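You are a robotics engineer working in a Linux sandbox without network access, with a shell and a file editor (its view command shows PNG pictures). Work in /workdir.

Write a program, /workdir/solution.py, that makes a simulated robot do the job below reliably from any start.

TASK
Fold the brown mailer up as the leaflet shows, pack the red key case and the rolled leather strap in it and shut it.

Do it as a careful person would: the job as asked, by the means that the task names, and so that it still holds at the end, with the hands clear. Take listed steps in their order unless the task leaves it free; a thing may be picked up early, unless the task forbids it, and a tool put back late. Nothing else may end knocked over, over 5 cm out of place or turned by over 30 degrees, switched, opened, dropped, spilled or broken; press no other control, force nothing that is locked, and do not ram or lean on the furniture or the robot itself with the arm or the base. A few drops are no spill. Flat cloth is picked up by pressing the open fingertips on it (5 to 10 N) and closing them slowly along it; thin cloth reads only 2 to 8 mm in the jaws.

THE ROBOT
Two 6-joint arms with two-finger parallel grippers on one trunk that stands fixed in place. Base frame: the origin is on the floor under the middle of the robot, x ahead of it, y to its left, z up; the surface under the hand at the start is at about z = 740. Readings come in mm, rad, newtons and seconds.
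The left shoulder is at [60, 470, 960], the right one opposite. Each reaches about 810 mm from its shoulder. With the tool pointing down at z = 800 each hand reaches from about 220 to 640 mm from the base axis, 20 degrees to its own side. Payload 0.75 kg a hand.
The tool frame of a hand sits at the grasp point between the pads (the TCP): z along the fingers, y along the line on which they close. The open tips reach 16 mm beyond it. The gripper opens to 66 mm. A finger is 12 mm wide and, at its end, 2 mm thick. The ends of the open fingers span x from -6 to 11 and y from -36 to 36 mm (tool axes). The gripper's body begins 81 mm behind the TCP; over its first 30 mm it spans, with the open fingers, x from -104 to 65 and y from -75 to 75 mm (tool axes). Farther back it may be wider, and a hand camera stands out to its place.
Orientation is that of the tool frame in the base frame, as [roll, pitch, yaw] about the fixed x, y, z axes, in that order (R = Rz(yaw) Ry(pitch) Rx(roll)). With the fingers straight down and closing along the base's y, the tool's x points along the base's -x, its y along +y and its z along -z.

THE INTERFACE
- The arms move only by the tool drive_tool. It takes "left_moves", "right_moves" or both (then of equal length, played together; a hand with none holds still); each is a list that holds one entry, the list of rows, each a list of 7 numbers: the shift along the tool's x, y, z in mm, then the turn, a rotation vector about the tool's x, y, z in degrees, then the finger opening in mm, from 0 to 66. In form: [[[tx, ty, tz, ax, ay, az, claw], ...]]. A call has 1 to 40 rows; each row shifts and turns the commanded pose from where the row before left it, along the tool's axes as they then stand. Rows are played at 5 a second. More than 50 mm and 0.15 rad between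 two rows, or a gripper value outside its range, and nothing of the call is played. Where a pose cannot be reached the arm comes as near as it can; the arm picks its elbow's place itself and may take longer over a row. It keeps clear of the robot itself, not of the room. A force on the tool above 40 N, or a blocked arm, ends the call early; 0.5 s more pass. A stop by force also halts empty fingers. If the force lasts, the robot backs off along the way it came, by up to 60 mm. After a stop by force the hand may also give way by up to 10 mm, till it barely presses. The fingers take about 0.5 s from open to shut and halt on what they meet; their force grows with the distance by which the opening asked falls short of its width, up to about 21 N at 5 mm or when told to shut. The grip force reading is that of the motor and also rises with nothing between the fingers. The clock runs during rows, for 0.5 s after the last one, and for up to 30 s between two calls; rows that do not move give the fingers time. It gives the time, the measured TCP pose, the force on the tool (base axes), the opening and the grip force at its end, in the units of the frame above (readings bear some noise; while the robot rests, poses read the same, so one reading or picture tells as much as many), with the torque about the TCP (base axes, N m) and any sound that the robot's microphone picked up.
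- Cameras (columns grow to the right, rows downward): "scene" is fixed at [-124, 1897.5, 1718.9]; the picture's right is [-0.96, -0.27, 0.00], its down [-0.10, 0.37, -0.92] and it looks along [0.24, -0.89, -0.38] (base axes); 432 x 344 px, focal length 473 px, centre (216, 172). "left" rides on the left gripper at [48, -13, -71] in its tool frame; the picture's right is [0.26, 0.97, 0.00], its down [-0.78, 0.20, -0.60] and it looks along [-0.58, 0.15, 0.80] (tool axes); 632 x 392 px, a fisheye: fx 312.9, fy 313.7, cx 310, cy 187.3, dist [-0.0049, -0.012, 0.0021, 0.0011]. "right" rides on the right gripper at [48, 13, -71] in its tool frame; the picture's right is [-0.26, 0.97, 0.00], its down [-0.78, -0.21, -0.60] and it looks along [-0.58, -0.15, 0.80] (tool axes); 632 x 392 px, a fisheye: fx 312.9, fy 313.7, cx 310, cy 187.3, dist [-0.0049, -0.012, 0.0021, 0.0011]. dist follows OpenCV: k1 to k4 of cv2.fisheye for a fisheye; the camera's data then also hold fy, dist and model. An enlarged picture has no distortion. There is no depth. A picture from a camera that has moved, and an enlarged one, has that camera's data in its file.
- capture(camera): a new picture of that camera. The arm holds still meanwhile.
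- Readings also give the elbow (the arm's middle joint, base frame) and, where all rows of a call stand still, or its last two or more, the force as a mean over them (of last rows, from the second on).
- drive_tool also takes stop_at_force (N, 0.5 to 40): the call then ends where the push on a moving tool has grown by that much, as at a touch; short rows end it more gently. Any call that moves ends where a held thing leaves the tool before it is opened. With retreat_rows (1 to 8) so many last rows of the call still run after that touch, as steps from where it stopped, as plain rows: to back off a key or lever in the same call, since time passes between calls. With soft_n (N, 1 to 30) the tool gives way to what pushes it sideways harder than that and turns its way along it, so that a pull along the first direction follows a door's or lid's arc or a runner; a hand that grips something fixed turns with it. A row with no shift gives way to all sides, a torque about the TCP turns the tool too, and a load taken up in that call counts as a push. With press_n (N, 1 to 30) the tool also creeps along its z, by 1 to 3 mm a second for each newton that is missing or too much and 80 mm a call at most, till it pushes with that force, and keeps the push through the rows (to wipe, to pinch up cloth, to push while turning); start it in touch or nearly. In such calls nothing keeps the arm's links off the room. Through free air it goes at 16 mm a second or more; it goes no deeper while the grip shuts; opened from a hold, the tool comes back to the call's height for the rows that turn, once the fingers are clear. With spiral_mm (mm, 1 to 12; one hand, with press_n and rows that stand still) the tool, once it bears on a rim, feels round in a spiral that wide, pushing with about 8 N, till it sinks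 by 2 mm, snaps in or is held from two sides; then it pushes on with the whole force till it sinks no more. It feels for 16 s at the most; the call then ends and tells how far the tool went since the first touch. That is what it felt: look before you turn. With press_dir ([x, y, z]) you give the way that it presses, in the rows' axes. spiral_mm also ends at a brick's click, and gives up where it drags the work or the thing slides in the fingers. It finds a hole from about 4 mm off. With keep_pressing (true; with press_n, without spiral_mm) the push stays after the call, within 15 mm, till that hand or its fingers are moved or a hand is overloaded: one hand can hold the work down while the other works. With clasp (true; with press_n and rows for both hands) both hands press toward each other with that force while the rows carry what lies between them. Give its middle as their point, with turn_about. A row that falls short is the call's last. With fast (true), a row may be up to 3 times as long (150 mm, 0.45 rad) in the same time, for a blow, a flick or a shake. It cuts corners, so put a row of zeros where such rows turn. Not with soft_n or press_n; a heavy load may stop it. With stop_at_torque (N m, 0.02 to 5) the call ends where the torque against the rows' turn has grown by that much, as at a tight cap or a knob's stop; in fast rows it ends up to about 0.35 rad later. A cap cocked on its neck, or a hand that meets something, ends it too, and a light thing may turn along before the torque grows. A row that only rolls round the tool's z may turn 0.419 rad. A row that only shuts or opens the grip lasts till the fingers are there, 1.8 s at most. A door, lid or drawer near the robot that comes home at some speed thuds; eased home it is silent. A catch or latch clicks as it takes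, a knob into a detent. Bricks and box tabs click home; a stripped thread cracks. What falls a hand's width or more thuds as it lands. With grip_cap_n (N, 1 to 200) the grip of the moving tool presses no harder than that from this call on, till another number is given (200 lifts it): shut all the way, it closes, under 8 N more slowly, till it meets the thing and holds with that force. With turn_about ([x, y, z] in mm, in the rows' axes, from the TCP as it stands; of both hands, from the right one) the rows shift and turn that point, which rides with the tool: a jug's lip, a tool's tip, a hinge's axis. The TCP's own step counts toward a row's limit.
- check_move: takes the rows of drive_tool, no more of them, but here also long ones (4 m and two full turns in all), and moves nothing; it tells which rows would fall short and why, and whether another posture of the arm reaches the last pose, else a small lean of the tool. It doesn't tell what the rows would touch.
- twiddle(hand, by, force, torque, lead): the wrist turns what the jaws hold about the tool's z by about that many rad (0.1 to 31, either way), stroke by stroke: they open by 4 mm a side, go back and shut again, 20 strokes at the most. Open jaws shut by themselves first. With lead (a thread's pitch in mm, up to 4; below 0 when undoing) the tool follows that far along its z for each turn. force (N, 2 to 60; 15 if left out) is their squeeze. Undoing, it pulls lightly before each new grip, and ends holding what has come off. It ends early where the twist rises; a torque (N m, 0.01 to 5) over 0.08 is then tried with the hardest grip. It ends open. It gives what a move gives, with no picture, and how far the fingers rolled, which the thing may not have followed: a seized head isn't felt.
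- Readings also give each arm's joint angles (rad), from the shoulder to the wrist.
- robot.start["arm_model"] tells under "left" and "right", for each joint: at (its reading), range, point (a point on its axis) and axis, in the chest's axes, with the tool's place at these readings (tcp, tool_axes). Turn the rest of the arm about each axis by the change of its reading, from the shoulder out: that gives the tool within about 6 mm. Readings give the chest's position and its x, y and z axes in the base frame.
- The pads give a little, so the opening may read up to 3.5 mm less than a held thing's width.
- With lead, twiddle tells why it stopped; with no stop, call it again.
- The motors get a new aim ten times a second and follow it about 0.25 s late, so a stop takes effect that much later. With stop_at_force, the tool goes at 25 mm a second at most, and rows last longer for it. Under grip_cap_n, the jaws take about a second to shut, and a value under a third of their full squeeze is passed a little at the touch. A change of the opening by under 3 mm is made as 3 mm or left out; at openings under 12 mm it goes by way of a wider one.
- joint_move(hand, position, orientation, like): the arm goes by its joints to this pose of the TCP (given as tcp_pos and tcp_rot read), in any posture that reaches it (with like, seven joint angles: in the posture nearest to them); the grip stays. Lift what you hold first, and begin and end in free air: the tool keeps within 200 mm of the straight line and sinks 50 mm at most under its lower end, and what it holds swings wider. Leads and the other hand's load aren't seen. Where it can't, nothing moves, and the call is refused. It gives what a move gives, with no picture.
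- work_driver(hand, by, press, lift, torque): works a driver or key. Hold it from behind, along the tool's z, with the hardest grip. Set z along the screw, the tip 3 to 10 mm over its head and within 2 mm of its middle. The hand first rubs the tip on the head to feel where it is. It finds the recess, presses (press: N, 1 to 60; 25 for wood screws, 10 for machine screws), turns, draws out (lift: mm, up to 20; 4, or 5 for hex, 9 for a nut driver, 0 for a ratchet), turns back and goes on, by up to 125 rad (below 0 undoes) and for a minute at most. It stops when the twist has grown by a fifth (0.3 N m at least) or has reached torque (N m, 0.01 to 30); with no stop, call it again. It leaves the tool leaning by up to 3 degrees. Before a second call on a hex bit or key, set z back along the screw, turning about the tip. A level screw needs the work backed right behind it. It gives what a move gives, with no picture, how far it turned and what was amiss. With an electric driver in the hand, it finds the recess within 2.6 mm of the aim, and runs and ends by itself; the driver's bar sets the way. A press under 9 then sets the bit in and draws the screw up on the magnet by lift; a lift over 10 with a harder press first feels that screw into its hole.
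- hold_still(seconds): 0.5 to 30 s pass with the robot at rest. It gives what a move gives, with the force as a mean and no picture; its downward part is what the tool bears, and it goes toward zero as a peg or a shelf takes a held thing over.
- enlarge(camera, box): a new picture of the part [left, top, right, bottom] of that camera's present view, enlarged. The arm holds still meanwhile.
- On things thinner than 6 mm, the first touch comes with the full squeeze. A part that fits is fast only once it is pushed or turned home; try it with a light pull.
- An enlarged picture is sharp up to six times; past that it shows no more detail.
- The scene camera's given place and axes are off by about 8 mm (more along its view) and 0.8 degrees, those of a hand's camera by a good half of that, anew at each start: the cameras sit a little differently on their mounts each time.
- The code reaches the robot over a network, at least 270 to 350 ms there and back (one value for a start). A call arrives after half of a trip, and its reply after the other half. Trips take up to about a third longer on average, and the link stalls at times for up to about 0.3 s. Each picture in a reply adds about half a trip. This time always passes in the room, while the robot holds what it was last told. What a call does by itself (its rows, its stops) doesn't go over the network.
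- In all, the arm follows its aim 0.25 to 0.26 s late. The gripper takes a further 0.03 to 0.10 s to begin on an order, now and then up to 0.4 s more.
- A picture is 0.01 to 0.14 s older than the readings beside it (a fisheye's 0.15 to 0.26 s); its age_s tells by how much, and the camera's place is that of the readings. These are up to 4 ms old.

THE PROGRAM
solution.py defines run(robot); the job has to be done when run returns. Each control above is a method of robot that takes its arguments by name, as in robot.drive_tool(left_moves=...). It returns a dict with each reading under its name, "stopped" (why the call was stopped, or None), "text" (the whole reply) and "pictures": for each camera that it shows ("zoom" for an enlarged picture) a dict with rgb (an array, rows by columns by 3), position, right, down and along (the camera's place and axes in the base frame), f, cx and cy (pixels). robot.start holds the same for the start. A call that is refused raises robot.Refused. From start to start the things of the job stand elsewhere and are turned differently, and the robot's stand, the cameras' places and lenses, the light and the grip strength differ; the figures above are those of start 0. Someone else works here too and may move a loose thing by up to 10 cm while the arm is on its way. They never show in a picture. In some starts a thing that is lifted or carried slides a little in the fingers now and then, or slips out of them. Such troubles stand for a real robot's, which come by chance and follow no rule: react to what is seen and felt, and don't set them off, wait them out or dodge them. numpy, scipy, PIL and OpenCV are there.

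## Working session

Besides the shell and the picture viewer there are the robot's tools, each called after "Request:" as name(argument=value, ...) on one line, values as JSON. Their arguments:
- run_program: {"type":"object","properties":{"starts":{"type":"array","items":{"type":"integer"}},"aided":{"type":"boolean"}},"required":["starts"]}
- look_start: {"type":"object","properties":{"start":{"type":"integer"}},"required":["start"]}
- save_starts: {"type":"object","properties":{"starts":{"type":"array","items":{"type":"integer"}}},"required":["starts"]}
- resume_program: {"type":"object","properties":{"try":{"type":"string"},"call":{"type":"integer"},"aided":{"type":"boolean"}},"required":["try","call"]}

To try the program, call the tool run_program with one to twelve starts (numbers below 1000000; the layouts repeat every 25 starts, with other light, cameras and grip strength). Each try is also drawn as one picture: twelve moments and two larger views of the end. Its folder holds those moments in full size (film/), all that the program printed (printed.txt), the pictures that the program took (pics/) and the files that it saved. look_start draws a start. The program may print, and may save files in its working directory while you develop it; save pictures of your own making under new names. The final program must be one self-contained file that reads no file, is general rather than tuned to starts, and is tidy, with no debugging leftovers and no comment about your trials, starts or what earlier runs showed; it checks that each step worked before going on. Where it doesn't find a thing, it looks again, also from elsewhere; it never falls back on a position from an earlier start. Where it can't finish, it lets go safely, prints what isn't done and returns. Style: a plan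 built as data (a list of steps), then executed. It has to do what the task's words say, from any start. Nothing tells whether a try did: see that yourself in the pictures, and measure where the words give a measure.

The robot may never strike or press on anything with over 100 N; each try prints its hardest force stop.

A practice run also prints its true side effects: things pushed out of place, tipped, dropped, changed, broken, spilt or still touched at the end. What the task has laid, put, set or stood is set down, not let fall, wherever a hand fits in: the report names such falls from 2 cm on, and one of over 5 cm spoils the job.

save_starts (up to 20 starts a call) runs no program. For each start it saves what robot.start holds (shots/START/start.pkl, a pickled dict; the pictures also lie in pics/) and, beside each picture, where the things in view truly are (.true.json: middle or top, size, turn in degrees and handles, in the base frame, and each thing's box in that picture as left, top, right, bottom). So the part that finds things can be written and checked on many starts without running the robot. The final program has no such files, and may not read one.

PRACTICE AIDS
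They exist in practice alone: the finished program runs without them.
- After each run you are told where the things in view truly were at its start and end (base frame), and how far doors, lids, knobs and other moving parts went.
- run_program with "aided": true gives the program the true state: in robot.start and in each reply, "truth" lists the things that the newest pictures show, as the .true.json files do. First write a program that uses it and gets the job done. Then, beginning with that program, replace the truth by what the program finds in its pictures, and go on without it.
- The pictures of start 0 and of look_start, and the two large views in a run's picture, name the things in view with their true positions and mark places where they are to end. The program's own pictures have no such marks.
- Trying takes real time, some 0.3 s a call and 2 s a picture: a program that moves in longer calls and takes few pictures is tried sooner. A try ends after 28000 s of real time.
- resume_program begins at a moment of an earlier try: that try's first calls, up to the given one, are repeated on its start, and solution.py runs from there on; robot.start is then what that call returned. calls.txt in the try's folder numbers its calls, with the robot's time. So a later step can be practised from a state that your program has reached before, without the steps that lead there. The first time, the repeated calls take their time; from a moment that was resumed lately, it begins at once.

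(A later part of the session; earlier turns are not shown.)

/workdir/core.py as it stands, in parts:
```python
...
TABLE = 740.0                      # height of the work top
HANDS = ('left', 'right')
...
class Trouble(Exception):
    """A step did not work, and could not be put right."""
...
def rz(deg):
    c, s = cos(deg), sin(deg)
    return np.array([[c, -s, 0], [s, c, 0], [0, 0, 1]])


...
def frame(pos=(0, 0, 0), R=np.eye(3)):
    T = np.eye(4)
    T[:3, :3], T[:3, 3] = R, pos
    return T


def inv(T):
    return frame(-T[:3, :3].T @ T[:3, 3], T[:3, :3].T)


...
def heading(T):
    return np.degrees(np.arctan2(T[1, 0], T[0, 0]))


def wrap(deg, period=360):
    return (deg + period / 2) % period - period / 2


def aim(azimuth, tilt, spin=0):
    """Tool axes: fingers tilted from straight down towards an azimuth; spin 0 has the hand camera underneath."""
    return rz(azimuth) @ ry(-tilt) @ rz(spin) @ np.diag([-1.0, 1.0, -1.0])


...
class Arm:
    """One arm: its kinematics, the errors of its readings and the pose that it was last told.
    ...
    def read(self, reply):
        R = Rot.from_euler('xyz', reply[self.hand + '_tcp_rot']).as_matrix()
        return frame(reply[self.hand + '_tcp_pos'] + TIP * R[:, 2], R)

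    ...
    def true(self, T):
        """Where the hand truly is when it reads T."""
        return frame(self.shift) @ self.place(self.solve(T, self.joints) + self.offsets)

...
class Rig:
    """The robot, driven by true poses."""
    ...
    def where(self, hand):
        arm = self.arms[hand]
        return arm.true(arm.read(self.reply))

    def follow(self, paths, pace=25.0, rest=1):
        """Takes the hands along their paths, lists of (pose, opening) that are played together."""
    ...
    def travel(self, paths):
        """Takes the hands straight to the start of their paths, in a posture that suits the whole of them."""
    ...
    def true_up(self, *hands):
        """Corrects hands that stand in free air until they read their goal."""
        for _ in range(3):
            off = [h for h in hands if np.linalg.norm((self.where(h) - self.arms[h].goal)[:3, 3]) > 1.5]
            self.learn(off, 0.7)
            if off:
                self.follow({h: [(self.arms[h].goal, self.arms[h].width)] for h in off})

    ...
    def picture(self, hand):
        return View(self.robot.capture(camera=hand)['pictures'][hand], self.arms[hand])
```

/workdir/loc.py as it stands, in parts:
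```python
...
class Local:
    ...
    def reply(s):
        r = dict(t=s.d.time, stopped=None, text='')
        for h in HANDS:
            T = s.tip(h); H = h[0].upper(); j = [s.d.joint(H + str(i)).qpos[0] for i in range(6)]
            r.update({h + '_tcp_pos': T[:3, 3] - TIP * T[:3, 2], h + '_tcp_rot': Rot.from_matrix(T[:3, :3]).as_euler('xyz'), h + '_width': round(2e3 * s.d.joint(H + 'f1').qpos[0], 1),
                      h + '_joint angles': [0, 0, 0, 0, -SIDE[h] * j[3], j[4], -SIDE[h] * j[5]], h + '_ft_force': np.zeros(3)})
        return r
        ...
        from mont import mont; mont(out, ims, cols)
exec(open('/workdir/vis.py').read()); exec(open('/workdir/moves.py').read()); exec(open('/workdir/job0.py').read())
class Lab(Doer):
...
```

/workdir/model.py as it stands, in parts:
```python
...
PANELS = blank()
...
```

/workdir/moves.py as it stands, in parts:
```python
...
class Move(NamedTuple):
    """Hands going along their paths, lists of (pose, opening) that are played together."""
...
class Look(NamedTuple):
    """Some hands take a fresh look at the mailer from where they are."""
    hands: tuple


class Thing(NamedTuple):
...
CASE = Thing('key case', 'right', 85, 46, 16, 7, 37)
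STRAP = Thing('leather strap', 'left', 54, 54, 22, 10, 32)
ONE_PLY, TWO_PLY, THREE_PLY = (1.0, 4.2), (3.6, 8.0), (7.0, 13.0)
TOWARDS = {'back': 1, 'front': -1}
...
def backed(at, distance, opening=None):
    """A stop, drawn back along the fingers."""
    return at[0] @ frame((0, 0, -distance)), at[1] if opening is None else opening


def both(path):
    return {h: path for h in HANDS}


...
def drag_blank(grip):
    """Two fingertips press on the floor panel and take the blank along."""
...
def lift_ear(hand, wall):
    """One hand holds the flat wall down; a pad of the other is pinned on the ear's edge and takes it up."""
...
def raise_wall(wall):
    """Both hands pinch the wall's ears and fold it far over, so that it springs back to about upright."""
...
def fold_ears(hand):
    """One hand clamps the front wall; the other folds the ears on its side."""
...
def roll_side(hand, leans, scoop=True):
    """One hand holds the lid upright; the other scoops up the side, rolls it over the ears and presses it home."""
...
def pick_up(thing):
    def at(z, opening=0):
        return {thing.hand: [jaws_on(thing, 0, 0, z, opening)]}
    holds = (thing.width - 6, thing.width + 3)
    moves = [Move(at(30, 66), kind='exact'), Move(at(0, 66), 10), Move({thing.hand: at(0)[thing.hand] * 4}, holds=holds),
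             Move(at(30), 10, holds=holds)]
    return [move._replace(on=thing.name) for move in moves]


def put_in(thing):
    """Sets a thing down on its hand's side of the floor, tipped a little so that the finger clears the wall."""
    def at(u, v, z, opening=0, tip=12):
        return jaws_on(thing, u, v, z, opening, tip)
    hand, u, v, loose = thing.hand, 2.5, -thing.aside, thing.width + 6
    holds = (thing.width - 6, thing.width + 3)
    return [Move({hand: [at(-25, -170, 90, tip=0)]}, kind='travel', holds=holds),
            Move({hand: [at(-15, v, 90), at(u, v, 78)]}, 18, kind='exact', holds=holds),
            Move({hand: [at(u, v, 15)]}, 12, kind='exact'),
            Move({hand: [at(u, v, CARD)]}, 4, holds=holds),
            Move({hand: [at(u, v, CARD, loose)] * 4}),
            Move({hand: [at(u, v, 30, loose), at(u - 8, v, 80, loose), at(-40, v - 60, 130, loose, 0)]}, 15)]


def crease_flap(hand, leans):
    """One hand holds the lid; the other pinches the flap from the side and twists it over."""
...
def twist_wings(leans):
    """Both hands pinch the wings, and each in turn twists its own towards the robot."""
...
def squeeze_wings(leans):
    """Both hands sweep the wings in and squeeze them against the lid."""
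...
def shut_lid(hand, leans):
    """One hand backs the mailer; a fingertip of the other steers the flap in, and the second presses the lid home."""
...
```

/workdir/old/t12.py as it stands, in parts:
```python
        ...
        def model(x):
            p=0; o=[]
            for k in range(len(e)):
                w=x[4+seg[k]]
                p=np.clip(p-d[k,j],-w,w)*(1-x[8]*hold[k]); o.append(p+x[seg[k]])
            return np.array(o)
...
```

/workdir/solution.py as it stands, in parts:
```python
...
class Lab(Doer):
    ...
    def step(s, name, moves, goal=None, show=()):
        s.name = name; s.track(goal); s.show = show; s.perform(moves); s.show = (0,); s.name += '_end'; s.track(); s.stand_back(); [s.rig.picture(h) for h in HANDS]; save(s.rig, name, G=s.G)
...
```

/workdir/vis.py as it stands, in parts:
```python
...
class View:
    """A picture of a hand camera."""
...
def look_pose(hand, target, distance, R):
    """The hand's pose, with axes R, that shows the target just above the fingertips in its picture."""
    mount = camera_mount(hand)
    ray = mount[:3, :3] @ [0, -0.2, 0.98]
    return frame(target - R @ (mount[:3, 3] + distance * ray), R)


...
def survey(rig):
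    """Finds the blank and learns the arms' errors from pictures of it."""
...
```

```bash
cd /workdir && cat > job.py <<'E'

# ---------------------------------------------------------------- the plan

class Step(NamedTuple):
    name: str
    moves: Callable                # makes the moves from the crease angles as they are
    gives: dict                    # the ranges in which measures have to lie afterwards
    goal: float = None             # how far ahead of the robot the step takes the mailer
    tries: int = 3


def plan():
    steps = [Step('lay the blank square', lambda a: drag_blank(0), {'off place': (0, 12), 'off square': (0, 4)}, 320, 6)]
    for wall in ('back', 'front'):
        for hand in HANDS:
            steps.append(Step('lift the %s %s ear' % (hand, wall), lambda a, hand=hand, wall=wall: lift_ear(hand, wall),
                              {'%s %s ear' % (hand, wall): (28, 60)}, tries=4))
        steps.append(Step('raise the %s wall' % wall, lambda a, wall=wall: raise_wall(wall),
                          {wall: (68, 100), 'left %s ear' % wall: (-20, 20), 'right %s ear' % wall: (-20, 20)}, 412))
    for hand in HANDS[::-1]:
        steps.append(Step('fold in the %s ears' % hand, lambda a, hand=hand: fold_ears(hand),
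                          {hand + ' front ear': (82, 110), hand + ' back ear': (82, 110)}))
    for hand in HANDS:
        steps.append(Step('roll the %s side over its ears' % hand, lambda a, hand=hand: roll_side(hand, a['back']),
                          {hand + ' outer': (85, 95), hand + ' top': (72, 108), hand + ' inner': (72, 108)}))
    for thing in (CASE, STRAP):
        steps.append(Step('pack the ' + thing.name, lambda a, thing=thing: pick_up(thing) + put_in(thing),
                          {thing.name: (0, 0)}, tries=5))
    return steps + [
        Step('crease the flap', lambda a: crease_flap('left', a['back']), {'flap': (48, 80)}),
        Step('crease the wings', lambda a: twist_wings(a['back']), {'left wing': (40, 70), 'right wing': (40, 70)}, 378),
        Step('fold in the wings', lambda a: squeeze_wings(a['back']), {'left wing': (86, 110), 'right wing': (86, 110)}),
        Step('shut the lid', lambda a: shut_lid('right', a['back']), {'lid': (85, 100), 'flap': (75, 105)})]


# ---------------------------------------------------------------- doing it

MIRROR = np.diag([1.0, -1, 1, 1])


def placed(base, hand, path):
    M = MIRROR if hand == 'left' else np.eye(4)
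    return [(base @ M @ T @ M, opening) for T, opening in path]


def watch_post():
    """Where the hands wait, and from where they see the whole mailer."""
    return Move(both([(look_pose('right', np.array([10.0, 0, 30]), 350, aim(68, 30)), 66)]), kind='travel')


class Job:
    def __init__(self, rig):
        self.rig = rig
        self.frames = {}
        self.measures = {}

    def do(self, step):
        for _ in range(step.tries):
            self.frames['goal'] = frame((step.goal or 0, -25, TABLE))
            try:
                self.perform(step.moves(self.measures))
            except Trouble as trouble:
                print('%s: %s' % (step.name, trouble))
                self.let_go()
            self.perform([watch_post()])
            self.look(step)
            if all(low <= self.measures[name] <= high for name, (low, high) in step.gives.items()):
                return
        raise Trouble('it did not stay as it should')

    def perform(self, moves):
        for k, move in enumerate(moves):
            if isinstance(move, Look):
                self.glance(move)
                continue
            if move.kind == 'travel':
                self.rig.travel({h: self.ahead(h, moves[k:]) for h in move.paths})
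            else:
                self.rig.follow({h: placed(self.frames[move.on], h, path) for h, path in move.paths.items()}, move.pace)
            if move.kind == 'exact':
                self.rig.true_up(*move.paths)
            self.done(k, move)
            for hand in move.paths if move.holds else ():
                opening = self.rig.reply[hand + '_width']
                if not move.holds[0] <= opening <= move.holds[1]:
                    raise Trouble('the %s jaws read %.1f mm' % (hand, opening))

    def ahead(self, hand, moves):
        """A hand's stops up to its next travel."""
        own = [move for move in moves if isinstance(move, Move) and hand in move.paths]
        own = own[:1] + list(itertools.takewhile(lambda move: move.kind != 'travel', own[1:]))
        return [at for move in own for at in placed(self.frames[move.on], hand, move.paths[hand])]

    def let_go(self):
        """Opens the jaws a little and draws the hands back along their fingers."""
        here = {h: (self.rig.where(h), min(66, self.rig.reply[h + '_width'] + 20)) for h in HANDS}
        low = [h for h in HANDS if here[h][0][2, 3] < TABLE + 200]
        self.rig.follow({h: [here[h]] * 3 + [backed(here[h], 90)] for h in low}, 15)
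E
python3 - <<'E'
import re
s=open('/workdir/moves.py').read()
s=s.replace('''    hands: tuple
''','''    hands: tuple
    at: str = 'mailer'
''').replace("Some hands take a fresh look at the mailer from where they are.","Some hands take a fresh look at something from where they are.")
s=s.replace("(3.6, 8.0), (7.0, 13.0)","(3.0, 8.0), (7.0, 13.0)")
s=s.replace('''    moves = [Move(at(30, 66), kind='exact'), Move(at(0, 66), 10), Move({thing.hand: at(0)[thing.hand] * 4}, holds=holds),
             Move(at(30), 10, holds=holds)]
    return [move._replace(on=thing.name) for move in moves]''','''    moves = [Move(at(70, 66), kind='travel'), Move(at(30, 66), kind='exact'), Move(at(0, 66), 10),
             Move({thing.hand: at(0)[thing.hand] * 4}, holds=holds), Move(at(30), 10, holds=holds)]
    moves = [move._replace(on=thing.name) for move in moves]
    return moves[:1] + [Look([thing.hand], thing.name)] + moves[1:2] + [Look([thing.hand], thing.name)] + moves[2:]''')
s=s.replace('''    return [Move({hand: [at(-25, -170, 90, tip=0)]}, kind='travel', holds=holds),
''','''    return [Move({hand: [at(-25, -170, 90, tip=0)]}, kind='travel', holds=holds), Look([hand], 'held'),
''')
open('/workdir/moves.py','w').write(s)
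E
cat > dev2.py <<'E'
import pickle, time, os, json
np.set_printoptions(precision=1, suppress=True, linewidth=220)
def log(s): open('log.txt', 'a').write(s + '\n')
def PANEL(n):
    n = n.replace('brown mailer ', '').replace('wall top', 'top').replace(' wall', '').replace('lid wing', 'wing').replace('tuck ', '')
    return n
SHORT = lambda n: n.replace('right ', 'R').replace('left ', 'L').replace(' ear', 'E')
class Spy:
    def __init__(s, robot, n=0):
        s._r, s.n, s.start, s.Refused, s.truth = robot, n, robot.start, robot.Refused, robot.start.get('truth')
        s.pics = []
    def __getattr__(s, k):
        f = getattr(s._r, k)
        def g(**a):
            r = f(**a); s.n += 1; s.truth = r.get('truth', s.truth)
            odd = [l for l in r['text'].split('\n') if not l.startswith(('t:', 'left_', 'right_', 'chest', 'left joints', 'right joints', 'taken')) and 'times; it has' not in l and l.strip()]
            if odd: log('  TEXT %d %s' % (s.n, odd))
            return r
        return g
def tdict(rig): return {t['name']: t for t in rig.robot.truth or []}
def true_angles(rig):
    T = tdict(rig); out = {PANEL(k): t['now'] for k, t in T.items() if 'now' in t}
    return out
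def truebox(rig):
    m = tdict(rig).get('brown mailer')
    return frame([*m['centre'][:2], 740], rz(wrap(m['yaw'] + 90))) if m else None
NAMES = {'key case': 'red key case', 'leather strap': 'rolled leather strap'}
def pack(view):
    d = {k: v for k, v in view.lens.items() if k != 'rgb'}
    d['png'] = cv2.imencode('.png', view.lens['rgb'])[1].tobytes(); d['arm'] = dict(view.arm.__dict__)
    return d
def unpack(d):
    arm = Arm.__new__(Arm); arm.__dict__.update(d['arm'])
    p = dict(d); p['rgb'] = cv2.imdecode(np.frombuffer(d['png'], np.uint8), 1)
    return View(p, arm)
class Logged(Job):
    """logs the truth at every move, saves states and pictures"""
    name = ''; G = np.eye(4)
    def __init__(s, rig): Job.__init__(s, rig); s.last = {}; s.index = 0
    def changed(s, k, x, tol=1.2):
        c = np.abs(x - s.last.get(k, 0)).max() > tol
        if c: s.last[k] = x
        return c
    def tell(s, tag, hands=()):
        rig = s.rig; T = tdict(rig); m = T.get('brown mailer'); box = s.frames.get('mailer', np.eye(4))
        o = '[%d %.0fs] %s ' % (rig.robot.n, rig.reply['t'], tag)
        if m and s.changed('box', np.r_[m['centre'], m['yaw'], m['tilt']], 0.5): o += 'box(%d %d %d)y%dt%d ' % (m['centre'][0], m['centre'][1], m['centre'][2] - 741, m['yaw'] + 90, m['tilt'])
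        o += ' '.join('%s=%d' % (SHORT(k), round(a)) for k, a in sorted(true_angles(rig).items()) if s.changed(k, a))
        o += ''.join(' %s(%d %d %d)y%dt%d' % (k[-5:].strip(), *(np.array(T[k]['centre']) - (0, 0, 740)), T[k]['yaw'], T[k]['tilt']) for k in NAMES.values() if k in T and s.changed(k, np.r_[T[k]['centre'], T[k]['yaw'], T[k]['tilt']]))
        I = lambda v: ' '.join('%d' % round(x) for x in v)
        for h in hands:
            W = rig.where(h); g = rig.arms[h].goal; B = inv(box)
            o += ' |%s e(%s) F(%s) w%s' % (h[0], I(B[:3, :3] @ (W - g)[:3, 3]), I(B[:3, :3] @ rig.reply[h + '_ft_force']), rig.reply[h + '_width'])
        log(o)
    def done(s, k, move):
        s.tell('%s %d%s' % (s.name, k, move.kind[0]), list(move.paths))
    def keep(s, tag, views):
        pickle.dump(dict(tag=tag, index=s.index, views=[pack(v) for v in views], truth=s.rig.robot.truth, G=s.G, frames=dict(s.frames), measures=dict(s.measures)),
                    open('ds_%03d.pkl' % s.rig.robot.n, 'wb'))
    def save(s):
        rig = s.rig
        d = dict(arms={h: dict(a.__dict__) for h, a in rig.arms.items()}, n=rig.robot.n, reply={k: v for k, v in rig.reply.items() if k != 'pictures'},
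                 job={k: v for k, v in s.__dict__.items() if k != 'rig'}, truth=rig.robot.truth)
        pickle.dump(d, open('st_%d.pkl' % rig.robot.n, 'wb'))
    def do(s, step):
        s.name = 's%d' % s.index; s.save(); log('== %d %s (call %d)' % (s.index, step.name, s.rig.robot.n))
        Job.do(s, step)
    def let_go(s):
        log('  LET GO'); print('  let go at', s.name, s.rig.robot.n); Job.let_go(s)
def load(cls, robot, path):
    d = pickle.load(open('/workdir/runs/' + path, 'rb'))
    rig = Rig.__new__(Rig); rig.robot = Spy(robot, d['n']); rig.reply = d['reply']; rig.arms = {}; rig.clicks = 0; rig.robot.truth = d['truth']
    for h in HANDS:
        rig.arms[h] = Arm.__new__(Arm); rig.arms[h].__dict__.update(d['arms'][h])
    job = cls(rig); job.__dict__.update(d['job'])
    return job
class Aided(Logged):
    def track(s):
        B = truebox(s.rig)
        if B is not None: s.frames['mailer'] = s.G @ B
        s.measures.update(true_angles(s.rig)); B = s.frames['mailer']
        if 'goal' in s.frames:
            s.measures['off place'] = np.linalg.norm((B - s.frames['goal'])[:2, 3]); s.measures['off square'] = abs(heading(B))
        for k, n in NAMES.items():
            t = tdict(s.rig).get(n)
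            if t:
                s.frames[k] = s.G @ frame((*t['centre'][:2], 740), rz(0 if 'strap' in k else wrap(t['yaw'] + 70, 180) - 70))
                p = (inv(B) @ s.frames[k])[:2, 3]; s.measures[k] = 0 if abs(p[0]) < 45 and abs(p[1]) < 80 and t['centre'][2] < 765 else 1
    def look(s, step):
        views = [s.rig.picture(h) for h in HANDS]; s.track(); s.keep('look', views); s.tell('look')
        bad = {k: round(s.measures.get(k, -99)) for k, (a, b) in step.gives.items() if not a <= s.measures.get(k, -99) <= b}
        if bad: print('  after', s.name, bad); log('  BAD %s' % bad)
    def glance(s, look):
        views = [s.rig.picture(h) for h in look.hands]; s.keep(look.at, views); s.tell('glance')
        if look.at != 'held': s.track()
    def begin(s):
        box, sightings = survey(s.rig)
        s.keep('survey', [v for v, _ in sightings])
        views = [s.rig.picture(h) for h in HANDS]
        s.G = frame(box[:3, 3] - truebox(s.rig)[:3, 3]); s.track(); s.keep('park', views); s.tell('survey')
        log('gauge %s yaw %.1f' % (s.G[:3, 3], heading(box) - heading(truebox(s.rig))))
def go(job, first=0, last=99):
    steps = plan()
    try:
        for job.index in range(first, min(last + 1, len(steps))): job.do(steps[job.index])
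        print('all done', round(job.rig.reply['t']))
    except Trouble as e:
        print('GAVE UP at', job.index, e); log('GAVE UP %s' % e)
    job.save()
E
cat > r1.py <<'E'
def run(robot):
    job = Aided(Rig(Spy(robot))); job.begin(); go(job)
E
cat > mk.sh <<'E'
#!/bin/bash
cd /workdir; cat core.py model.py vis.py moves.py job.py dev2.py "$@" > solution.py; python3 -c "import solution"
E
sed -i "s/^    print('box', box.*$/    log('box %s %.1f misfit %.2f' % (box[:3, 3], heading(box), misfit))/; s/^        print(h, rig.arms\[h\].offsets.*$/        log('%s %s %s %s' % (h, rig.arms[h].offsets, rig.arms[h].shift, rig.arms[h].mount))/" vis.py
./mk.sh r1.py; python3 - <<'E'
import json
t=json.load(open('/workdir/shots/13/pics/000_scene.true.json'))
print([x['name'] for x in t['things']])
E
```

```text
['brown mailer', 'red key case', 'brown mailer inside', 'rolled leather strap', 'brown mailer right inner wall', 'brown mailer right wall top', 'brown mailer right outer wall', 'brown mailer right back ear', 'brown mailer left back ear', 'brown mailer left outer wall', 'brown mailer left wall top', 'brown mailer right front ear', 'brown mailer left inner wall', 'brown mailer left lid wing', 'brown mailer back wall', 'brown mailer left front ear']
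```

```bash
cd /workdir && python3 - <<'E'
s=open('dev2.py').read()
s=s.replace('''    return out
def truebox''','''    B = truebox(rig)
    for wall, part in (('back', 'back ear'), ('front', 'front ear'), ('lid', 'lid wing')):
        for k, t in T.items():
            if k.endswith(part) and B is not None and wall not in out and (wall != 'lid' or 'back' in out):
                ax = B[:3, :3].T @ np.array(t['axis']) * (1 if 'left' in k else -1)
                out[wall] = np.degrees(np.arctan2(ax[2] * (-1 if wall == 'front' else 1), ax[0])) % 360
                out[wall] = wrap(out[wall] - (out['back'] if wall == 'lid' else 0))
    return out
def truebox''')
s=s.replace('''        bad = {k: round''','''        for k, (a, b) in step.gives.items():
            if k in PANELS and k not in true_angles(s.rig): s.measures[k] = (a + b) / 2; log('  unseen ' + k)
        bad = {k: round''')
open('dev2.py','w').write(s)
E
./mk.sh r1.py
```

```text
(no output)
```

Request:
run_program(starts=[0,1,2,3,4,5], aided=true)

```text
start 0: the program ran to its end; ended at 407 s after 181 calls; force stops 1, the hardest at 40 N; side effects: none; picture: runs/053_start0/film.png
truly, at the start (base frame, mm): brown mailer middle [321.0, -48.0, 741.0], turned -89.0 degrees; red key case middle [351.0, -379.0, 748.0], turned 94.0 degrees; brown mailer inside top [325.0, -48.0, 743.0], turned -89.0 degrees; rolled leather strap middle [370.0, 283.0, 751.0], turned -90.0 degrees; brown mailer right inner wall middle [324.0, -237.0, 741.0], turned to 0.0 degrees (shut 90.0, open 0.0); brown mailer right wall top middle [323.0, -203.0, 741.0], turned to 0.0 degrees (shut 90.0, open 0.0); brown mailer right back ear middle [407.0, -155.0, 741.0], turned to 0.0 degrees (shut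 90.0, open 0.0); brown mailer left front ear middle [234.0, 59.0, 741.0], turned to -0.0 degrees (shut 90.0, open 0.0); brown mailer left wall top middle [318.0, 107.0, 741.0], turned to 0.0 degrees (shut 90.0, open 0.0); brown mailer left outer wall middle [318.0, 72.0, 741.0], turned to -0.0 degrees (shut 90.0, open 0.0); brown mailer left inner wall middle [317.0, 141.0, 741.0], turned to 0.0 degrees (shut 90.0, open 0.0); brown mailer right outer wall middle [323.0, -168.0, 741.0], turned to -0.0 degrees (shut 90.0, open 0.0); brown mailer right lid wing middle [492.0, -145.0, 741.0], turned to 0.0 degrees (shut 90.0, open 0.0); brown mailer left back ear middle [403.0, 62.0, 741.0], turned to 0.0 degrees (shut 90.0, open 0.0); brown mailer front wall middle [235.0, -50.0, 741.0], turned to 0.0 degrees (shut 90.0, open 0.0); brown mailer right front ear middle [238.0, -158.0, 741.0], turned to -0.0 degrees (shut 90.0, open 0.0)
truly, at the end (base frame, mm): brown mailer middle [420.0, -61.0, 741.0], turned -84.0 degrees; red key case middle [351.0, -379.0, 748.0], turned 94.0 degrees; brown mailer inside top [424.0, -61.0, 743.0], turned -84.0 degrees; rolled leather strap middle [370.0, 283.0, 751.0], turned -90.0 degrees; brown mailer left lid wing middle [493.0, 48.0, 853.0], turned to 0.4 degrees (shut 90.0, open 0.0); brown mailer left inner wall middle [399.0, 127.0, 742.0], turned to -0.0 degrees (shut 90.0, open 0.0); brown mailer left front ear middle [324.0, 38.0, 742.0], turned to 0.1 degrees (shut 90.0, open 0.0); brown mailer left wall top middle [402.0, 93.0, 742.0], turned to -0.0 degrees (shut 90.0, open 0.0); brown mailer right front ear middle [348.0, -179.0, 742.0], turned to 0.4 degrees (shut 90.0, open 0.0); brown mailer left outer wall middle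 [406.0, 58.0, 742.0], turned to 0.0 degrees (shut 90.0, open 0.0); brown mailer right lid wing middle [515.0, -151.0, 853.0], turned to 0.4 degrees (shut 90.0, open 0.0); brown mailer right wall top middle [437.0, -215.0, 742.0], turned to 0.0 degrees (shut 90.0, open 0.0); brown mailer right inner wall middle [441.0, -249.0, 742.0], turned to -0.0 degrees (shut 90.0, open 0.0); brown mailer left back ear middle [469.0, 54.0, 771.0], turned to 0.6 degrees (shut 90.0, open 0.0); brown mailer right outer wall middle [433.0, -180.0, 742.0], turned to 0.0 degrees (shut 90.0, open 0.0); brown mailer right back ear middle [493.0, -162.0, 771.0], turned to 0.1 degrees (shut 90.0, open 0.0)
truly, parts that move: brown mailer right inner wall turns from 90 (shut) to 0 (open) degrees: 0 at the start, 0 to 0 on the way, -0 at the end; brown mailer right wall top turns from 90 (shut) to 0 (open) degrees: 0 at the start, 0 to 0 on the way, 0 at the end; brown mailer right back ear turns from 90 (shut) to 0 (open) degrees: 0 at the start, -36.3 to 87.4 on the way, 0.1 at the end; brown mailer left front ear turns from 90 (shut) to 0 (open) degrees: -0 at the start, -0 to 0.3 on the way, 0.1 at the end; brown mailer left wall top turns from 90 (shut) to 0 (open) degrees: 0 at the start, 0 to 0 on the way, -0 at the end; brown mailer left outer wall turns from 90 (shut) to 0 (open) degrees: -0 at the start, -0 to 0.2 on the way, 0 at the end; brown mailer left inner wall turns from 90 (shut) to 0 (open) degrees: 0 at the start, 0 to 0 on the way, -0 at the end; brown mailer right outer wall turns from 90 (shut) to 0 (open) degrees: -0 at the start, -0 to 0.4 on the way, 0 at the end
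  after s1 {'left back ear': 0}
  after s1 {'left back ear': 0}
  after s1 {'left back ear': 0}
lift the left front ear: the arm was stopped: stopped in row 7 (left hand): the force on the tool passed its limit at 40 N (the readings are from after the stop); the commanded pose is now the measured one
  let go at s4 139
  after s4 {'left front ear': 0}
  after s4 {'left front ear': 0}
  after s4 {'left front ear': 0}
  after s4 {'left front ear': 0}
GAVE UP at 4 it did not stay as it should

start 1: the program ran to its end; ended at 204 s after 101 calls; force stops 0; side effects: none; picture: runs/053_start1/film.png
truly, at the start (base frame, mm): brown mailer middle [312.0, -113.0, 741.0], turned -57.0 degrees; red key case middle [307.0, -436.0, 748.0], turned -81.0 degrees; brown mailer inside top [315.0, -111.0, 743.0], turned -57.0 degrees; rolled leather strap middle [320.0, 283.0, 751.0], turned -90.0 degrees; brown mailer left back ear middle [323.0, 24.0, 741.0], turned to 0.0 degrees (shut 90.0, open 0.0); brown mailer left lid wing middle [400.0, 63.0, 741.0], turned to 0.0 degrees (shut 90.0, open 0.0); brown mailer back wall middle [384.0, -67.0, 741.0], turned to -0.0 degrees (shut 90.0, open 0.0); brown mailer right inner wall middle [415.0, -272.0, 741.0], turned to 0.0 degrees (shut 90.0, open 0.0); brown mailer left outer wall middle [247.0, -12.0, 741.0], turned to -0.0 degrees (shut 90.0, open 0.0); brown mailer lid middle [454.0, -21.0, 741.0], turned to -0.0 degrees (shut 90.0, open 0.0); brown mailer left wall top middle [228.0, 17.0, 741.0], turned to 0.0 degrees (shut 90.0, open 0.0); brown mailer right wall top middle [396.0, -243.0, 741.0], turned to 0.0 degrees (shut 90.0, open 0.0); brown mailer left inner wall middle [209.0,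 46.0, 741.0], turned to 0.0 degrees (shut 90.0, open 0.0); brown mailer right outer wall middle [377.0, -214.0, 741.0], turned to -0.0 degrees (shut 90.0, open 0.0); brown mailer tuck flap middle [522.0, 22.0, 741.0], turned to -0.0 degrees (shut 90.0, open 0.0); brown mailer right front ear middle [300.0, -250.0, 741.0], turned to -0.0 degrees (shut 90.0, open 0.0)
truly, at the end (base frame, mm): brown mailer middle [315.0, -20.0, 742.0], turned -73.0 degrees; red key case middle [307.0, -436.0, 748.0], turned -81.0 degrees; brown mailer inside top [319.0, -19.0, 743.0], turned -73.0 degrees; rolled leather strap middle [320.0, 283.0, 751.0], turned -90.0 degrees; brown mailer left front ear middle [204.0, 60.0, 742.0], turned to 0.0 degrees (shut 90.0, open 0.0); brown mailer right front ear middle [266.0, -148.0, 742.0], turned to 0.0 degrees (shut 90.0, open 0.0); brown mailer left inner wall middle [261.0, 161.0, 742.0], turned to -0.0 degrees (shut 90.0, open 0.0); brown mailer left wall top middle [271.0, 128.0, 742.0], turned to 0.0 degrees (shut 90.0, open 0.0); brown mailer right inner wall middle [369.0, -201.0, 742.0], turned to 0.0 degrees (shut 90.0, open 0.0); brown mailer right wall top middle [359.0, -169.0, 742.0], turned to -0.0 degrees (shut 90.0, open 0.0); brown mailer left outer wall middle [281.0, 95.0, 742.0], turned to 0.1 degrees (shut 90.0, open 0.0); brown mailer right outer wall middle [350.0, -135.0, 742.0], turned to 0.0 degrees (shut 90.0, open 0.0); brown mailer front wall middle [234.0, -44.0, 742.0], turned to 0.2 degrees (shut 90.0, open 0.0); brown mailer left back ear middle [365.0, 108.0, 742.0], turned to 0.1 degrees (shut 90.0, open 0.0); brown mailer right back ear middle [427.0, -100.0, 742.0], turned to 0.3 degrees (shut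 90.0, open 0.0); brown mailer back wall middle [397.0, 4.0, 742.0], turned to 0.0 degrees (shut 90.0, open 0.0)
truly, parts that move: brown mailer left back ear turns from 90 (shut) to 0 (open) degrees: 0 at the start, 0 to 0.1 on the way, 0.1 at the end; brown mailer left lid wing turns from 90 (shut) to 0 (open) degrees: 0 at the start, 0 to 0 on the way, 0 at the end; brown mailer back wall turns from 90 (shut) to 0 (open) degrees: -0 at the start, -0 to -0 on the way, 0 at the end; brown mailer right inner wall turns from 90 (shut) to 0 (open) degrees: 0 at the start, 0 to 0 on the way, 0 at the end; brown mailer left outer wall turns from 90 (shut) to 0 (open) degrees: -0 at the start, -0 to 0.1 on the way, 0.1 at the end; brown mailer lid turns from 90 (shut) to 0 (open) degrees: -0 at the start, -0 to -0 on the way, -0 at the end; brown mailer left wall top turns from 90 (shut) to 0 (open) degrees: 0 at the start, 0 to 0 on the way, 0 at the end; brown mailer right wall top turns from 90 (shut) to 0 (open) degrees: 0 at the start, 0 to 0 on the way, -0 at the end
  after s0 {'off place': 16, 'off square': 20}
  after s0 {'off square': 18}
  after s0 {'off square': 17}
  after s0 {'off square': 17}
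  after s0 {'off square': 17}
  after s0 {'off square': 17}
GAVE UP at 0 it did not stay as it should

start 2: the program ran to its end; ended at 191 s after 95 calls; force stops 0; side effects: none; picture: runs/053_start2/film.png
truly, at the start (base frame, mm): brown mailer middle [348.0, -114.0, 741.0], turned -110.0 degrees; red key case middle [342.0, -438.0, 748.0], turned 87.0 degrees; brown mailer inside top [352.0, -115.0, 743.0], turned -110.0 degrees; rolled leather strap middle [370.0, 283.0, 751.0], turned -90.0 degrees; brown mailer right inner wall middle [282.0, -291.0, 741.0], turned to 0.0 degrees (shut 90.0, open 0.0); brown mailer right wall top middle [294.0, -259.0, 741.0], turned to 0.0 degrees (shut 90.0, open 0.0); brown mailer right back ear middle [389.0, -245.0, 741.0], turned to 0.0 degrees (shut 90.0, open 0.0); brown mailer right outer wall middle [306.0, -226.0, 741.0], turned to -0.0 degrees (shut 90.0, open 0.0); brown mailer right lid wing middle [472.0, -267.0, 741.0], turned to 0.0 degrees (shut 90.0, open 0.0); brown mailer right front ear middle [231.0, -187.0, 741.0], turned to -0.0 degrees (shut 90.0, open 0.0); brown mailer left wall top middle [402.0, 31.0, 741.0], turned to 0.0 degrees (shut 90.0, open 0.0); brown mailer left inner wall middle [414.0, 63.0, 741.0], turned to 0.0 degrees (shut 90.0, open 0.0); brown mailer left front ear middle [307.0, 17.0, 741.0], turned to -0.0 degrees (shut 90.0, open 0.0); brown mailer left outer wall middle [390.0, -2.0, 741.0], turned to -0.0 degrees (shut 90.0, open 0.0); brown mailer back wall middle [428.0, -144.0, 741.0], turned to -0.0 degrees (shut 90.0, open 0.0); brown mailer lid middle [507.0, -173.0, 741.0], turned to -0.0 degrees (shut 90.0, open 0.0)
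truly, at the end (base frame, mm): brown mailer middle [339.0, -31.0, 741.0], turned -110.0 degrees; red key case middle [342.0, -438.0, 748.0], turned 87.0 degrees; brown mailer inside top [343.0, -33.0, 743.0], turned -110.0 degrees; rolled leather strap middle [370.0, 283.0, 751.0], turned -90.0 degrees; brown mailer right front ear middle [223.0, -105.0, 742.0], turned to 0.0 degrees (shut 90.0, open 0.0); brown mailer left front ear middle [297.0, 100.0, 742.0], turned to 0.0 degrees (shut 90.0, open 0.0); brown mailer right inner wall middle [275.0, -209.0, 742.0], turned to -0.0 degrees (shut 90.0, open 0.0); brown mailer left inner wall middle [404.0, 147.0, 742.0], turned to 0.0 degrees (shut 90.0, open 0.0); brown mailer right wall top middle [287.0, -177.0, 742.0], turned to -0.0 degrees (shut 90.0, open 0.0); brown mailer left wall top middle [392.0, 114.0, 742.0], turned to 0.0 degrees (shut 90.0, open 0.0); brown mailer right outer wall middle [299.0, -144.0, 742.0], turned to 0.0 degrees (shut 90.0, open 0.0); brown mailer left outer wall middle [380.0, 82.0, 742.0], turned to 0.0 degrees (shut 90.0, open 0.0); brown mailer front wall middle [259.0, -2.0, 742.0], turned to 0.1 degrees (shut 90.0, open 0.0); brown mailer right back ear middle [382.0, -162.0, 742.0], turned to 0.0 degrees (shut 90.0, open 0.0); brown mailer left back ear middle [455.0, 43.0, 742.0], turned to 0.0 degrees (shut 90.0, open 0.0); brown mailer back wall middle [420.0, -60.0, 741.0], turned to 0.0 degrees (shut 90.0, open 0.0)
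truly, parts that move: brown mailer right inner wall turns from 90 (shut) to 0 (open) degrees: 0 at the start, 0 to 0 on the way, -0 at the end; brown mailer right wall top turns from 90 (shut) to 0 (open) degrees: 0 at the start, 0 to 0 on the way, -0 at the end; brown mailer right back ear turns from 90 (shut) to 0 (open) degrees: 0 at the start, 0 to 0 on the way, 0 at the end; brown mailer right outer wall turns from 90 (shut) to 0 (open) degrees: -0 at the start, -0 to -0 on the way, 0 at the end; brown mailer right lid wing turns from 90 (shut) to 0 (open) degrees: 0 at the start, 0 to 0 on the way, 0 at the end; brown mailer right front ear turns from 90 (shut) to 0 (open) degrees: -0 at the start, -0 to -0 on the way, 0 at the end; brown mailer left wall top turns from 90 (shut) to 0 (open) degrees: 0 at the start, 0 to 0 on the way, 0 at the end; brown mailer left inner wall turns from 90 (shut) to 0 (open) degrees: 0 at the start, 0 to 0 on the way, 0 at the end
  after s0 {'off place': 26, 'off square': 20}
  after s0 {'off place': 23, 'off square': 20}
  after s0 {'off place': 20, 'off square': 20}
  after s0 {'off place': 18, 'off square': 20}
  after s0 {'off place': 16, 'off square': 20}
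  after s0 {'off place': 16, 'off square': 20}
GAVE UP at 0 it did not stay as it should

start 3: the program ran to its end; ended at 200 s after 91 calls; force stops 0; side effects: none; picture: runs/053_start3/film.png
truly, at the start (base frame, mm): brown mailer middle [330.0, -109.0, 741.0], turned -59.0 degrees; red key case middle [357.0, -441.0, 748.0], turned 80.0 degrees; brown mailer inside top [334.0, -107.0, 743.0], turned -59.0 degrees; rolled leather strap middle [370.0, 283.0, 751.0], turned -90.0 degrees; brown mailer left outer wall middle [269.0, -5.0, 741.0], turned to -0.0 degrees (shut 90.0, open 0.0); brown mailer left wall top middle [251.0, 25.0, 741.0], turned to 0.0 degrees (shut 90.0, open 0.0); brown mailer left back ear middle [347.0, 28.0, 741.0], turned to 0.0 degrees (shut 90.0, open 0.0); brown mailer left inner wall middle [234.0, 54.0, 741.0], turned to 0.0 degrees (shut 90.0, open 0.0); brown mailer left front ear middle [202.0, -58.0, 741.0], turned to -0.0 degrees (shut 90.0, open 0.0); brown mailer right front ear middle [313.0, -245.0, 741.0], turned to -0.0 degrees (shut 90.0, open 0.0); brown mailer back wall middle [404.0, -65.0, 741.0], turned to -0.0 degrees (shut 90.0, open 0.0); brown mailer right inner wall middle [426.0, -271.0, 741.0], turned to 0.0 degrees (shut 90.0, open 0.0); brown mailer left lid wing middle [425.0, 64.0, 741.0], turned to 0.0 degrees (shut 90.0, open 0.0); brown mailer right wall top middle [409.0, -242.0, 741.0], turned to 0.0 degrees (shut 90.0, open 0.0); brown mailer right outer wall middle [391.0, -212.0, 741.0], turned to -0.0 degrees (shut 90.0, open 0.0); brown mailer front wall middle [257.0, -152.0, 741.0], turned to 0.0 degrees (shut 90.0, open 0.0)
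truly, at the end (base frame, mm): brown mailer middle [318.0, -26.0, 741.0], turned -78.0 degrees; red key case middle [357.0, -441.0, 748.0], turned 80.0 degrees; brown mailer inside top [322.0, -25.0, 743.0], turned -78.0 degrees; rolled leather strap middle [370.0, 283.0, 751.0], turned -90.0 degrees; brown mailer left front ear middle [213.0, 62.0, 742.0], turned to 0.0 degrees (shut 90.0, open 0.0); brown mailer right front ear middle [260.0, -150.0, 742.0], turned to 0.0 degrees (shut 90.0, open 0.0); brown mailer left inner wall middle [278.0, 159.0, 742.0], turned to 0.0 degrees (shut 90.0, open 0.0); brown mailer left wall top middle [285.0, 125.0, 742.0], turned to 0.0 degrees (shut 90.0, open 0.0); brown mailer right inner wall middle [359.0, -210.0, 742.0], turned to 0.0 degrees (shut 90.0, open 0.0); brown mailer right wall top middle [352.0, -177.0, 742.0], turned to 0.0 degrees (shut 90.0, open 0.0); brown mailer left outer wall middle [292.0, 91.0, 742.0], turned to 0.0 degrees (shut 90.0, open 0.0); brown mailer right outer wall middle [344.0, -143.0, 742.0], turned to 0.0 degrees (shut 90.0, open 0.0); brown mailer front wall middle [235.0, -44.0, 742.0], turned to 0.1 degrees (shut 90.0, open 0.0); brown mailer left back ear middle [377.0, 98.0, 742.0], turned to 0.1 degrees (shut 90.0, open 0.0); brown mailer right back ear middle [424.0, -114.0, 742.0], turned to 0.2 degrees (shut 90.0, open 0.0); brown mailer back wall middle [402.0, -7.0, 741.0], turned to -0.0 degrees (shut 90.0, open 0.0)
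truly, parts that move: brown mailer left outer wall turns from 90 (shut) to 0 (open) degrees: -0 at the start, -0 to -0 on the way, 0 at the end; brown mailer left wall top turns from 90 (shut) to 0 (open) degrees: 0 at the start, 0 to 0 on the way, 0 at the end; brown mailer left back ear turns from 90 (shut) to 0 (open) degrees: 0 at the start, 0 to 0.1 on the way, 0.1 at the end; brown mailer left inner wall turns from 90 (shut) to 0 (open) degrees: 0 at the start, 0 to 0 on the way, 0 at the end; brown mailer left front ear turns from 90 (shut) to 0 (open) degrees: -0 at the start, -0 to -0 on the way, 0 at the end; brown mailer right front ear turns from 90 (shut) to 0 (open) degrees: -0 at the start, -0 to -0 on the way, 0 at the end; brown mailer back wall turns from 90 (shut) to 0 (open) degrees: -0 at the start, -0 to -0 on the way, -0 at the end; brown mailer right inner wall turns from 90 (shut) to 0 (open) degrees: 0 at the start, 0 to 0 on the way, 0 at the end
  after s0 {'off place': 23, 'off square': 20}
  after s0 {'off place': 15, 'off square': 16}
  after s0 {'off place': 14, 'off square': 15}
  after s0 {'off square': 14}
  after s0 {'off square': 13}
  after s0 {'off square': 12}
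GAVE UP at 0 it did not stay as it should

start 4: the program ran to its end; ended at 199 s after 101 calls; force stops 0; side effects: none; picture: runs/053_start4/film.png
truly, at the start (base frame, mm): brown mailer middle [367.0, -119.0, 741.0], turned -107.0 degrees; red key case middle [349.0, -371.0, 748.0], turned -9.0 degrees; brown mailer inside top [370.0, -120.0, 743.0], turned -107.0 degrees; rolled leather strap middle [370.0, 283.0, 751.0], turned -90.0 degrees; brown mailer left front ear middle [317.0, 10.0, 741.0], turned to -0.0 degrees (shut 90.0, open 0.0); brown mailer left wall top middle [411.0, 30.0, 741.0], turned to 0.0 degrees (shut 90.0, open 0.0); brown mailer left inner wall middle [421.0, 63.0, 741.0], turned to 0.0 degrees (shut 90.0, open 0.0); brown mailer left outer wall middle [401.0, -4.0, 741.0], turned to -0.0 degrees (shut 90.0, open 0.0); brown mailer left back ear middle [478.0, -39.0, 741.0], turned to 0.0 degrees (shut 90.0, open 0.0); brown mailer front wall middle [285.0, -94.0, 741.0], turned to 0.0 degrees (shut 90.0, open 0.0); brown mailer back wall middle [449.0, -143.0, 741.0], turned to -0.0 degrees (shut 90.0, open 0.0); brown mailer right outer wall middle [332.0, -234.0, 741.0], turned to -0.0 degrees (shut 90.0, open 0.0); brown mailer right wall top middle [322.0, -267.0, 741.0], turned to 0.0 degrees (shut 90.0, open 0.0); brown mailer right back ear middle [416.0, -247.0, 741.0], turned to 0.0 degrees (shut 90.0, open 0.0); brown mailer left lid wing middle [558.0, -71.0, 741.0], turned to 0.0 degrees (shut 90.0, open 0.0); brown mailer right inner wall middle [312.0, -300.0, 741.0], turned to 0.0 degrees (shut 90.0, open 0.0)
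truly, at the end (base frame, mm): brown mailer middle [335.0, -35.0, 741.0], turned -105.0 degrees; red key case middle [349.0, -371.0, 748.0], turned -9.0 degrees; brown mailer inside top [339.0, -36.0, 743.0], turned -105.0 degrees; rolled leather strap middle [370.0, 283.0, 751.0], turned -90.0 degrees; brown mailer right front ear middle [226.0, -118.0, 742.0], turned to 0.0 degrees (shut 90.0, open 0.0); brown mailer left front ear middle [282.0, 92.0, 742.0], turned to 0.0 degrees (shut 90.0, open 0.0); brown mailer left inner wall middle [384.0, 148.0, 742.0], turned to 0.0 degrees (shut 90.0, open 0.0); brown mailer right inner wall middle [286.0, -218.0, 742.0], turned to 0.0 degrees (shut 90.0, open 0.0); brown mailer left wall top middle [375.0, 115.0, 741.0], turned to 0.0 degrees (shut 90.0, open 0.0); brown mailer right wall top middle [295.0, -184.0, 742.0], turned to 0.0 degrees (shut 90.0, open 0.0); brown mailer right outer wall middle [304.0, -151.0, 742.0], turned to 0.0 degrees (shut 90.0, open 0.0); brown mailer left outer wall middle [366.0, 81.0, 741.0], turned to -0.0 degrees (shut 90.0, open 0.0); brown mailer front wall middle [253.0, -13.0, 742.0], turned to 0.1 degrees (shut 90.0, open 0.0); brown mailer left back ear middle [444.0, 49.0, 742.0], turned to 0.2 degrees (shut 90.0, open 0.0); brown mailer right back ear middle [388.0, -162.0, 742.0], turned to 0.0 degrees (shut 90.0, open 0.0); brown mailer back wall middle [418.0, -57.0, 741.0], turned to -0.0 degrees (shut 90.0, open 0.0)
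truly, parts that move: brown mailer left front ear turns from 90 (shut) to 0 (open) degrees: -0 at the start, -0 to -0 on the way, 0 at the end; brown mailer left wall top turns from 90 (shut) to 0 (open) degrees: 0 at the start, 0 to 0 on the way, 0 at the end; brown mailer left inner wall turns from 90 (shut) to 0 (open) degrees: 0 at the start, 0 to 0 on the way, 0 at the end; brown mailer left outer wall turns from 90 (shut) to 0 (open) degrees: -0 at the start, -0 to 0.1 on the way, -0 at the end; brown mailer left back ear turns from 90 (shut) to 0 (open) degrees: 0 at the start, 0 to 0.2 on the way, 0.2 at the end; brown mailer front wall turns from 90 (shut) to 0 (open) degrees: 0 at the start, 0 to 0.1 on the way, 0.1 at the end; brown mailer back wall turns from 90 (shut) to 0 (open) degrees: -0 at the start, -0 to -0 on the way, -0 at the end; brown mailer right outer wall turns from 90 (shut) to 0 (open) degrees: -0 at the start, -0 to -0 on the way, 0 at the end
  after s0 {'off place': 26, 'off square': 16}
  after s0 {'off place': 21, 'off square': 15}
  after s0 {'off place': 17, 'off square': 15}
  after s0 {'off place': 15, 'off square': 15}
  after s0 {'off place': 14, 'off square': 15}
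  after s0 {'off square': 15}
GAVE UP at 0 it did not stay as it should

start 5: the program ran to its end; ended at 190 s after 98 calls; force stops 0; side effects: none; picture: runs/053_start5/film.png
truly, at the start (base frame, mm): brown mailer middle [310.0, -104.0, 741.0], turned -97.0 degrees; red key case middle [397.0, -346.0, 748.0], turned 103.0 degrees; brown mailer inside top [314.0, -105.0, 743.0], turned -97.0 degrees; rolled leather strap middle [370.0, 283.0, 751.0], turned -90.0 degrees; brown mailer right back ear middle [380.0, -223.0, 741.0], turned to 0.0 degrees (shut 90.0, open 0.0); brown mailer right lid wing middle [466.0, -225.0, 741.0], turned to 0.0 degrees (shut 90.0, open 0.0); brown mailer right wall top middle [291.0, -258.0, 741.0], turned to 0.0 degrees (shut 90.0, open 0.0); brown mailer right inner wall middle [286.0, -292.0, 741.0], turned to 0.0 degrees (shut 90.0, open 0.0); brown mailer right outer wall middle [295.0, -223.0, 741.0], turned to -0.0 degrees (shut 90.0, open 0.0); brown mailer back wall middle [395.0, -115.0, 741.0], turned to -0.0 degrees (shut 90.0, open 0.0); brown mailer lid middle [479.0, -126.0, 741.0], turned to -0.0 degrees (shut 90.0, open 0.0); brown mailer left front ear middle [241.0, 15.0, 741.0], turned to -0.0 degrees (shut 90.0, open 0.0); brown mailer left wall top middle [330.0, 50.0, 741.0], turned to 0.0 degrees (shut 90.0, open 0.0); brown mailer left outer wall middle [326.0, 15.0, 741.0], turned to -0.0 degrees (shut 90.0, open 0.0); brown mailer left inner wall middle [335.0, 84.0, 741.0], turned to 0.0 degrees (shut 90.0, open 0.0); brown mailer right front ear middle [213.0, -201.0, 741.0], turned to -0.0 degrees (shut 90.0, open 0.0)
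truly, at the end (base frame, mm): brown mailer middle [326.0, -23.0, 741.0], turned -97.0 degrees; red key case middle [397.0, -346.0, 748.0], turned 103.0 degrees; brown mailer inside top [330.0, -24.0, 743.0], turned -97.0 degrees; rolled leather strap middle [370.0, 283.0, 751.0], turned -90.0 degrees; brown mailer left front ear middle [256.0, 95.0, 742.0], turned to 0.0 degrees (shut 90.0, open 0.0); brown mailer right front ear middle [230.0, -121.0, 742.0], turned to 0.0 degrees (shut 90.0, open 0.0); brown mailer left inner wall middle [350.0, 164.0, 742.0], turned to 0.0 degrees (shut 90.0, open 0.0); brown mailer right inner wall middle [303.0, -211.0, 742.0], turned to -0.0 degrees (shut 90.0, open 0.0); brown mailer left wall top middle [345.0, 130.0, 742.0], turned to 0.0 degrees (shut 90.0, open 0.0); brown mailer right wall top middle [307.0, -177.0, 742.0], turned to -0.0 degrees (shut 90.0, open 0.0); brown mailer left outer wall middle [341.0, 96.0, 742.0], turned to 0.0 degrees (shut 90.0, open 0.0); brown mailer right outer wall middle [312.0, -142.0, 742.0], turned to 0.0 degrees (shut 90.0, open 0.0); brown mailer front wall middle [242.0, -13.0, 742.0], turned to 0.1 degrees (shut 90.0, open 0.0); brown mailer right back ear middle [397.0, -142.0, 742.0], turned to 0.1 degrees (shut 90.0, open 0.0); brown mailer left back ear middle [423.0, 74.0, 742.0], turned to 0.1 degrees (shut 90.0, open 0.0); brown mailer back wall middle [411.0, -34.0, 741.0], turned to -0.0 degrees (shut 90.0, open 0.0)
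truly, parts that move: brown mailer right back ear turns from 90 (shut) to 0 (open) degrees: 0 at the start, 0 to 0.1 on the way, 0.1 at the end; brown mailer right lid wing turns from 90 (shut) to 0 (open) degrees: 0 at the start, 0 to 0 on the way, 0 at the end; brown mailer right wall top turns from 90 (shut) to 0 (open) degrees: 0 at the start, 0 to 0 on the way, -0 at the end; brown mailer right inner wall turns from 90 (shut) to 0 (open) degrees: 0 at the start, 0 to 0 on the way, -0 at the end; brown mailer right outer wall turns from 90 (shut) to 0 (open) degrees: -0 at the start, -0 to -0 on the way, 0 at the end; brown mailer back wall turns from 90 (shut) to 0 (open) degrees: -0 at the start, -0 to -0 on the way, -0 at the end; brown mailer lid turns from 90 (shut) to 0 (open) degrees: -0 at the start, -0 to -0 on the way, 0 at the end; brown mailer left front ear turns from 90 (shut) to 0 (open) degrees: -0 at the start, -0 to -0 on the way, 0 at the end
  after s0 {'off place': 15, 'off square': 7}
  after s0 {'off place': 13, 'off square': 7}
  after s0 {'off square': 7}
  after s0 {'off square': 7}
  after s0 {'off square': 7}
  after s0 {'off square': 7}
GAVE UP at 0 it did not stay as it should
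```

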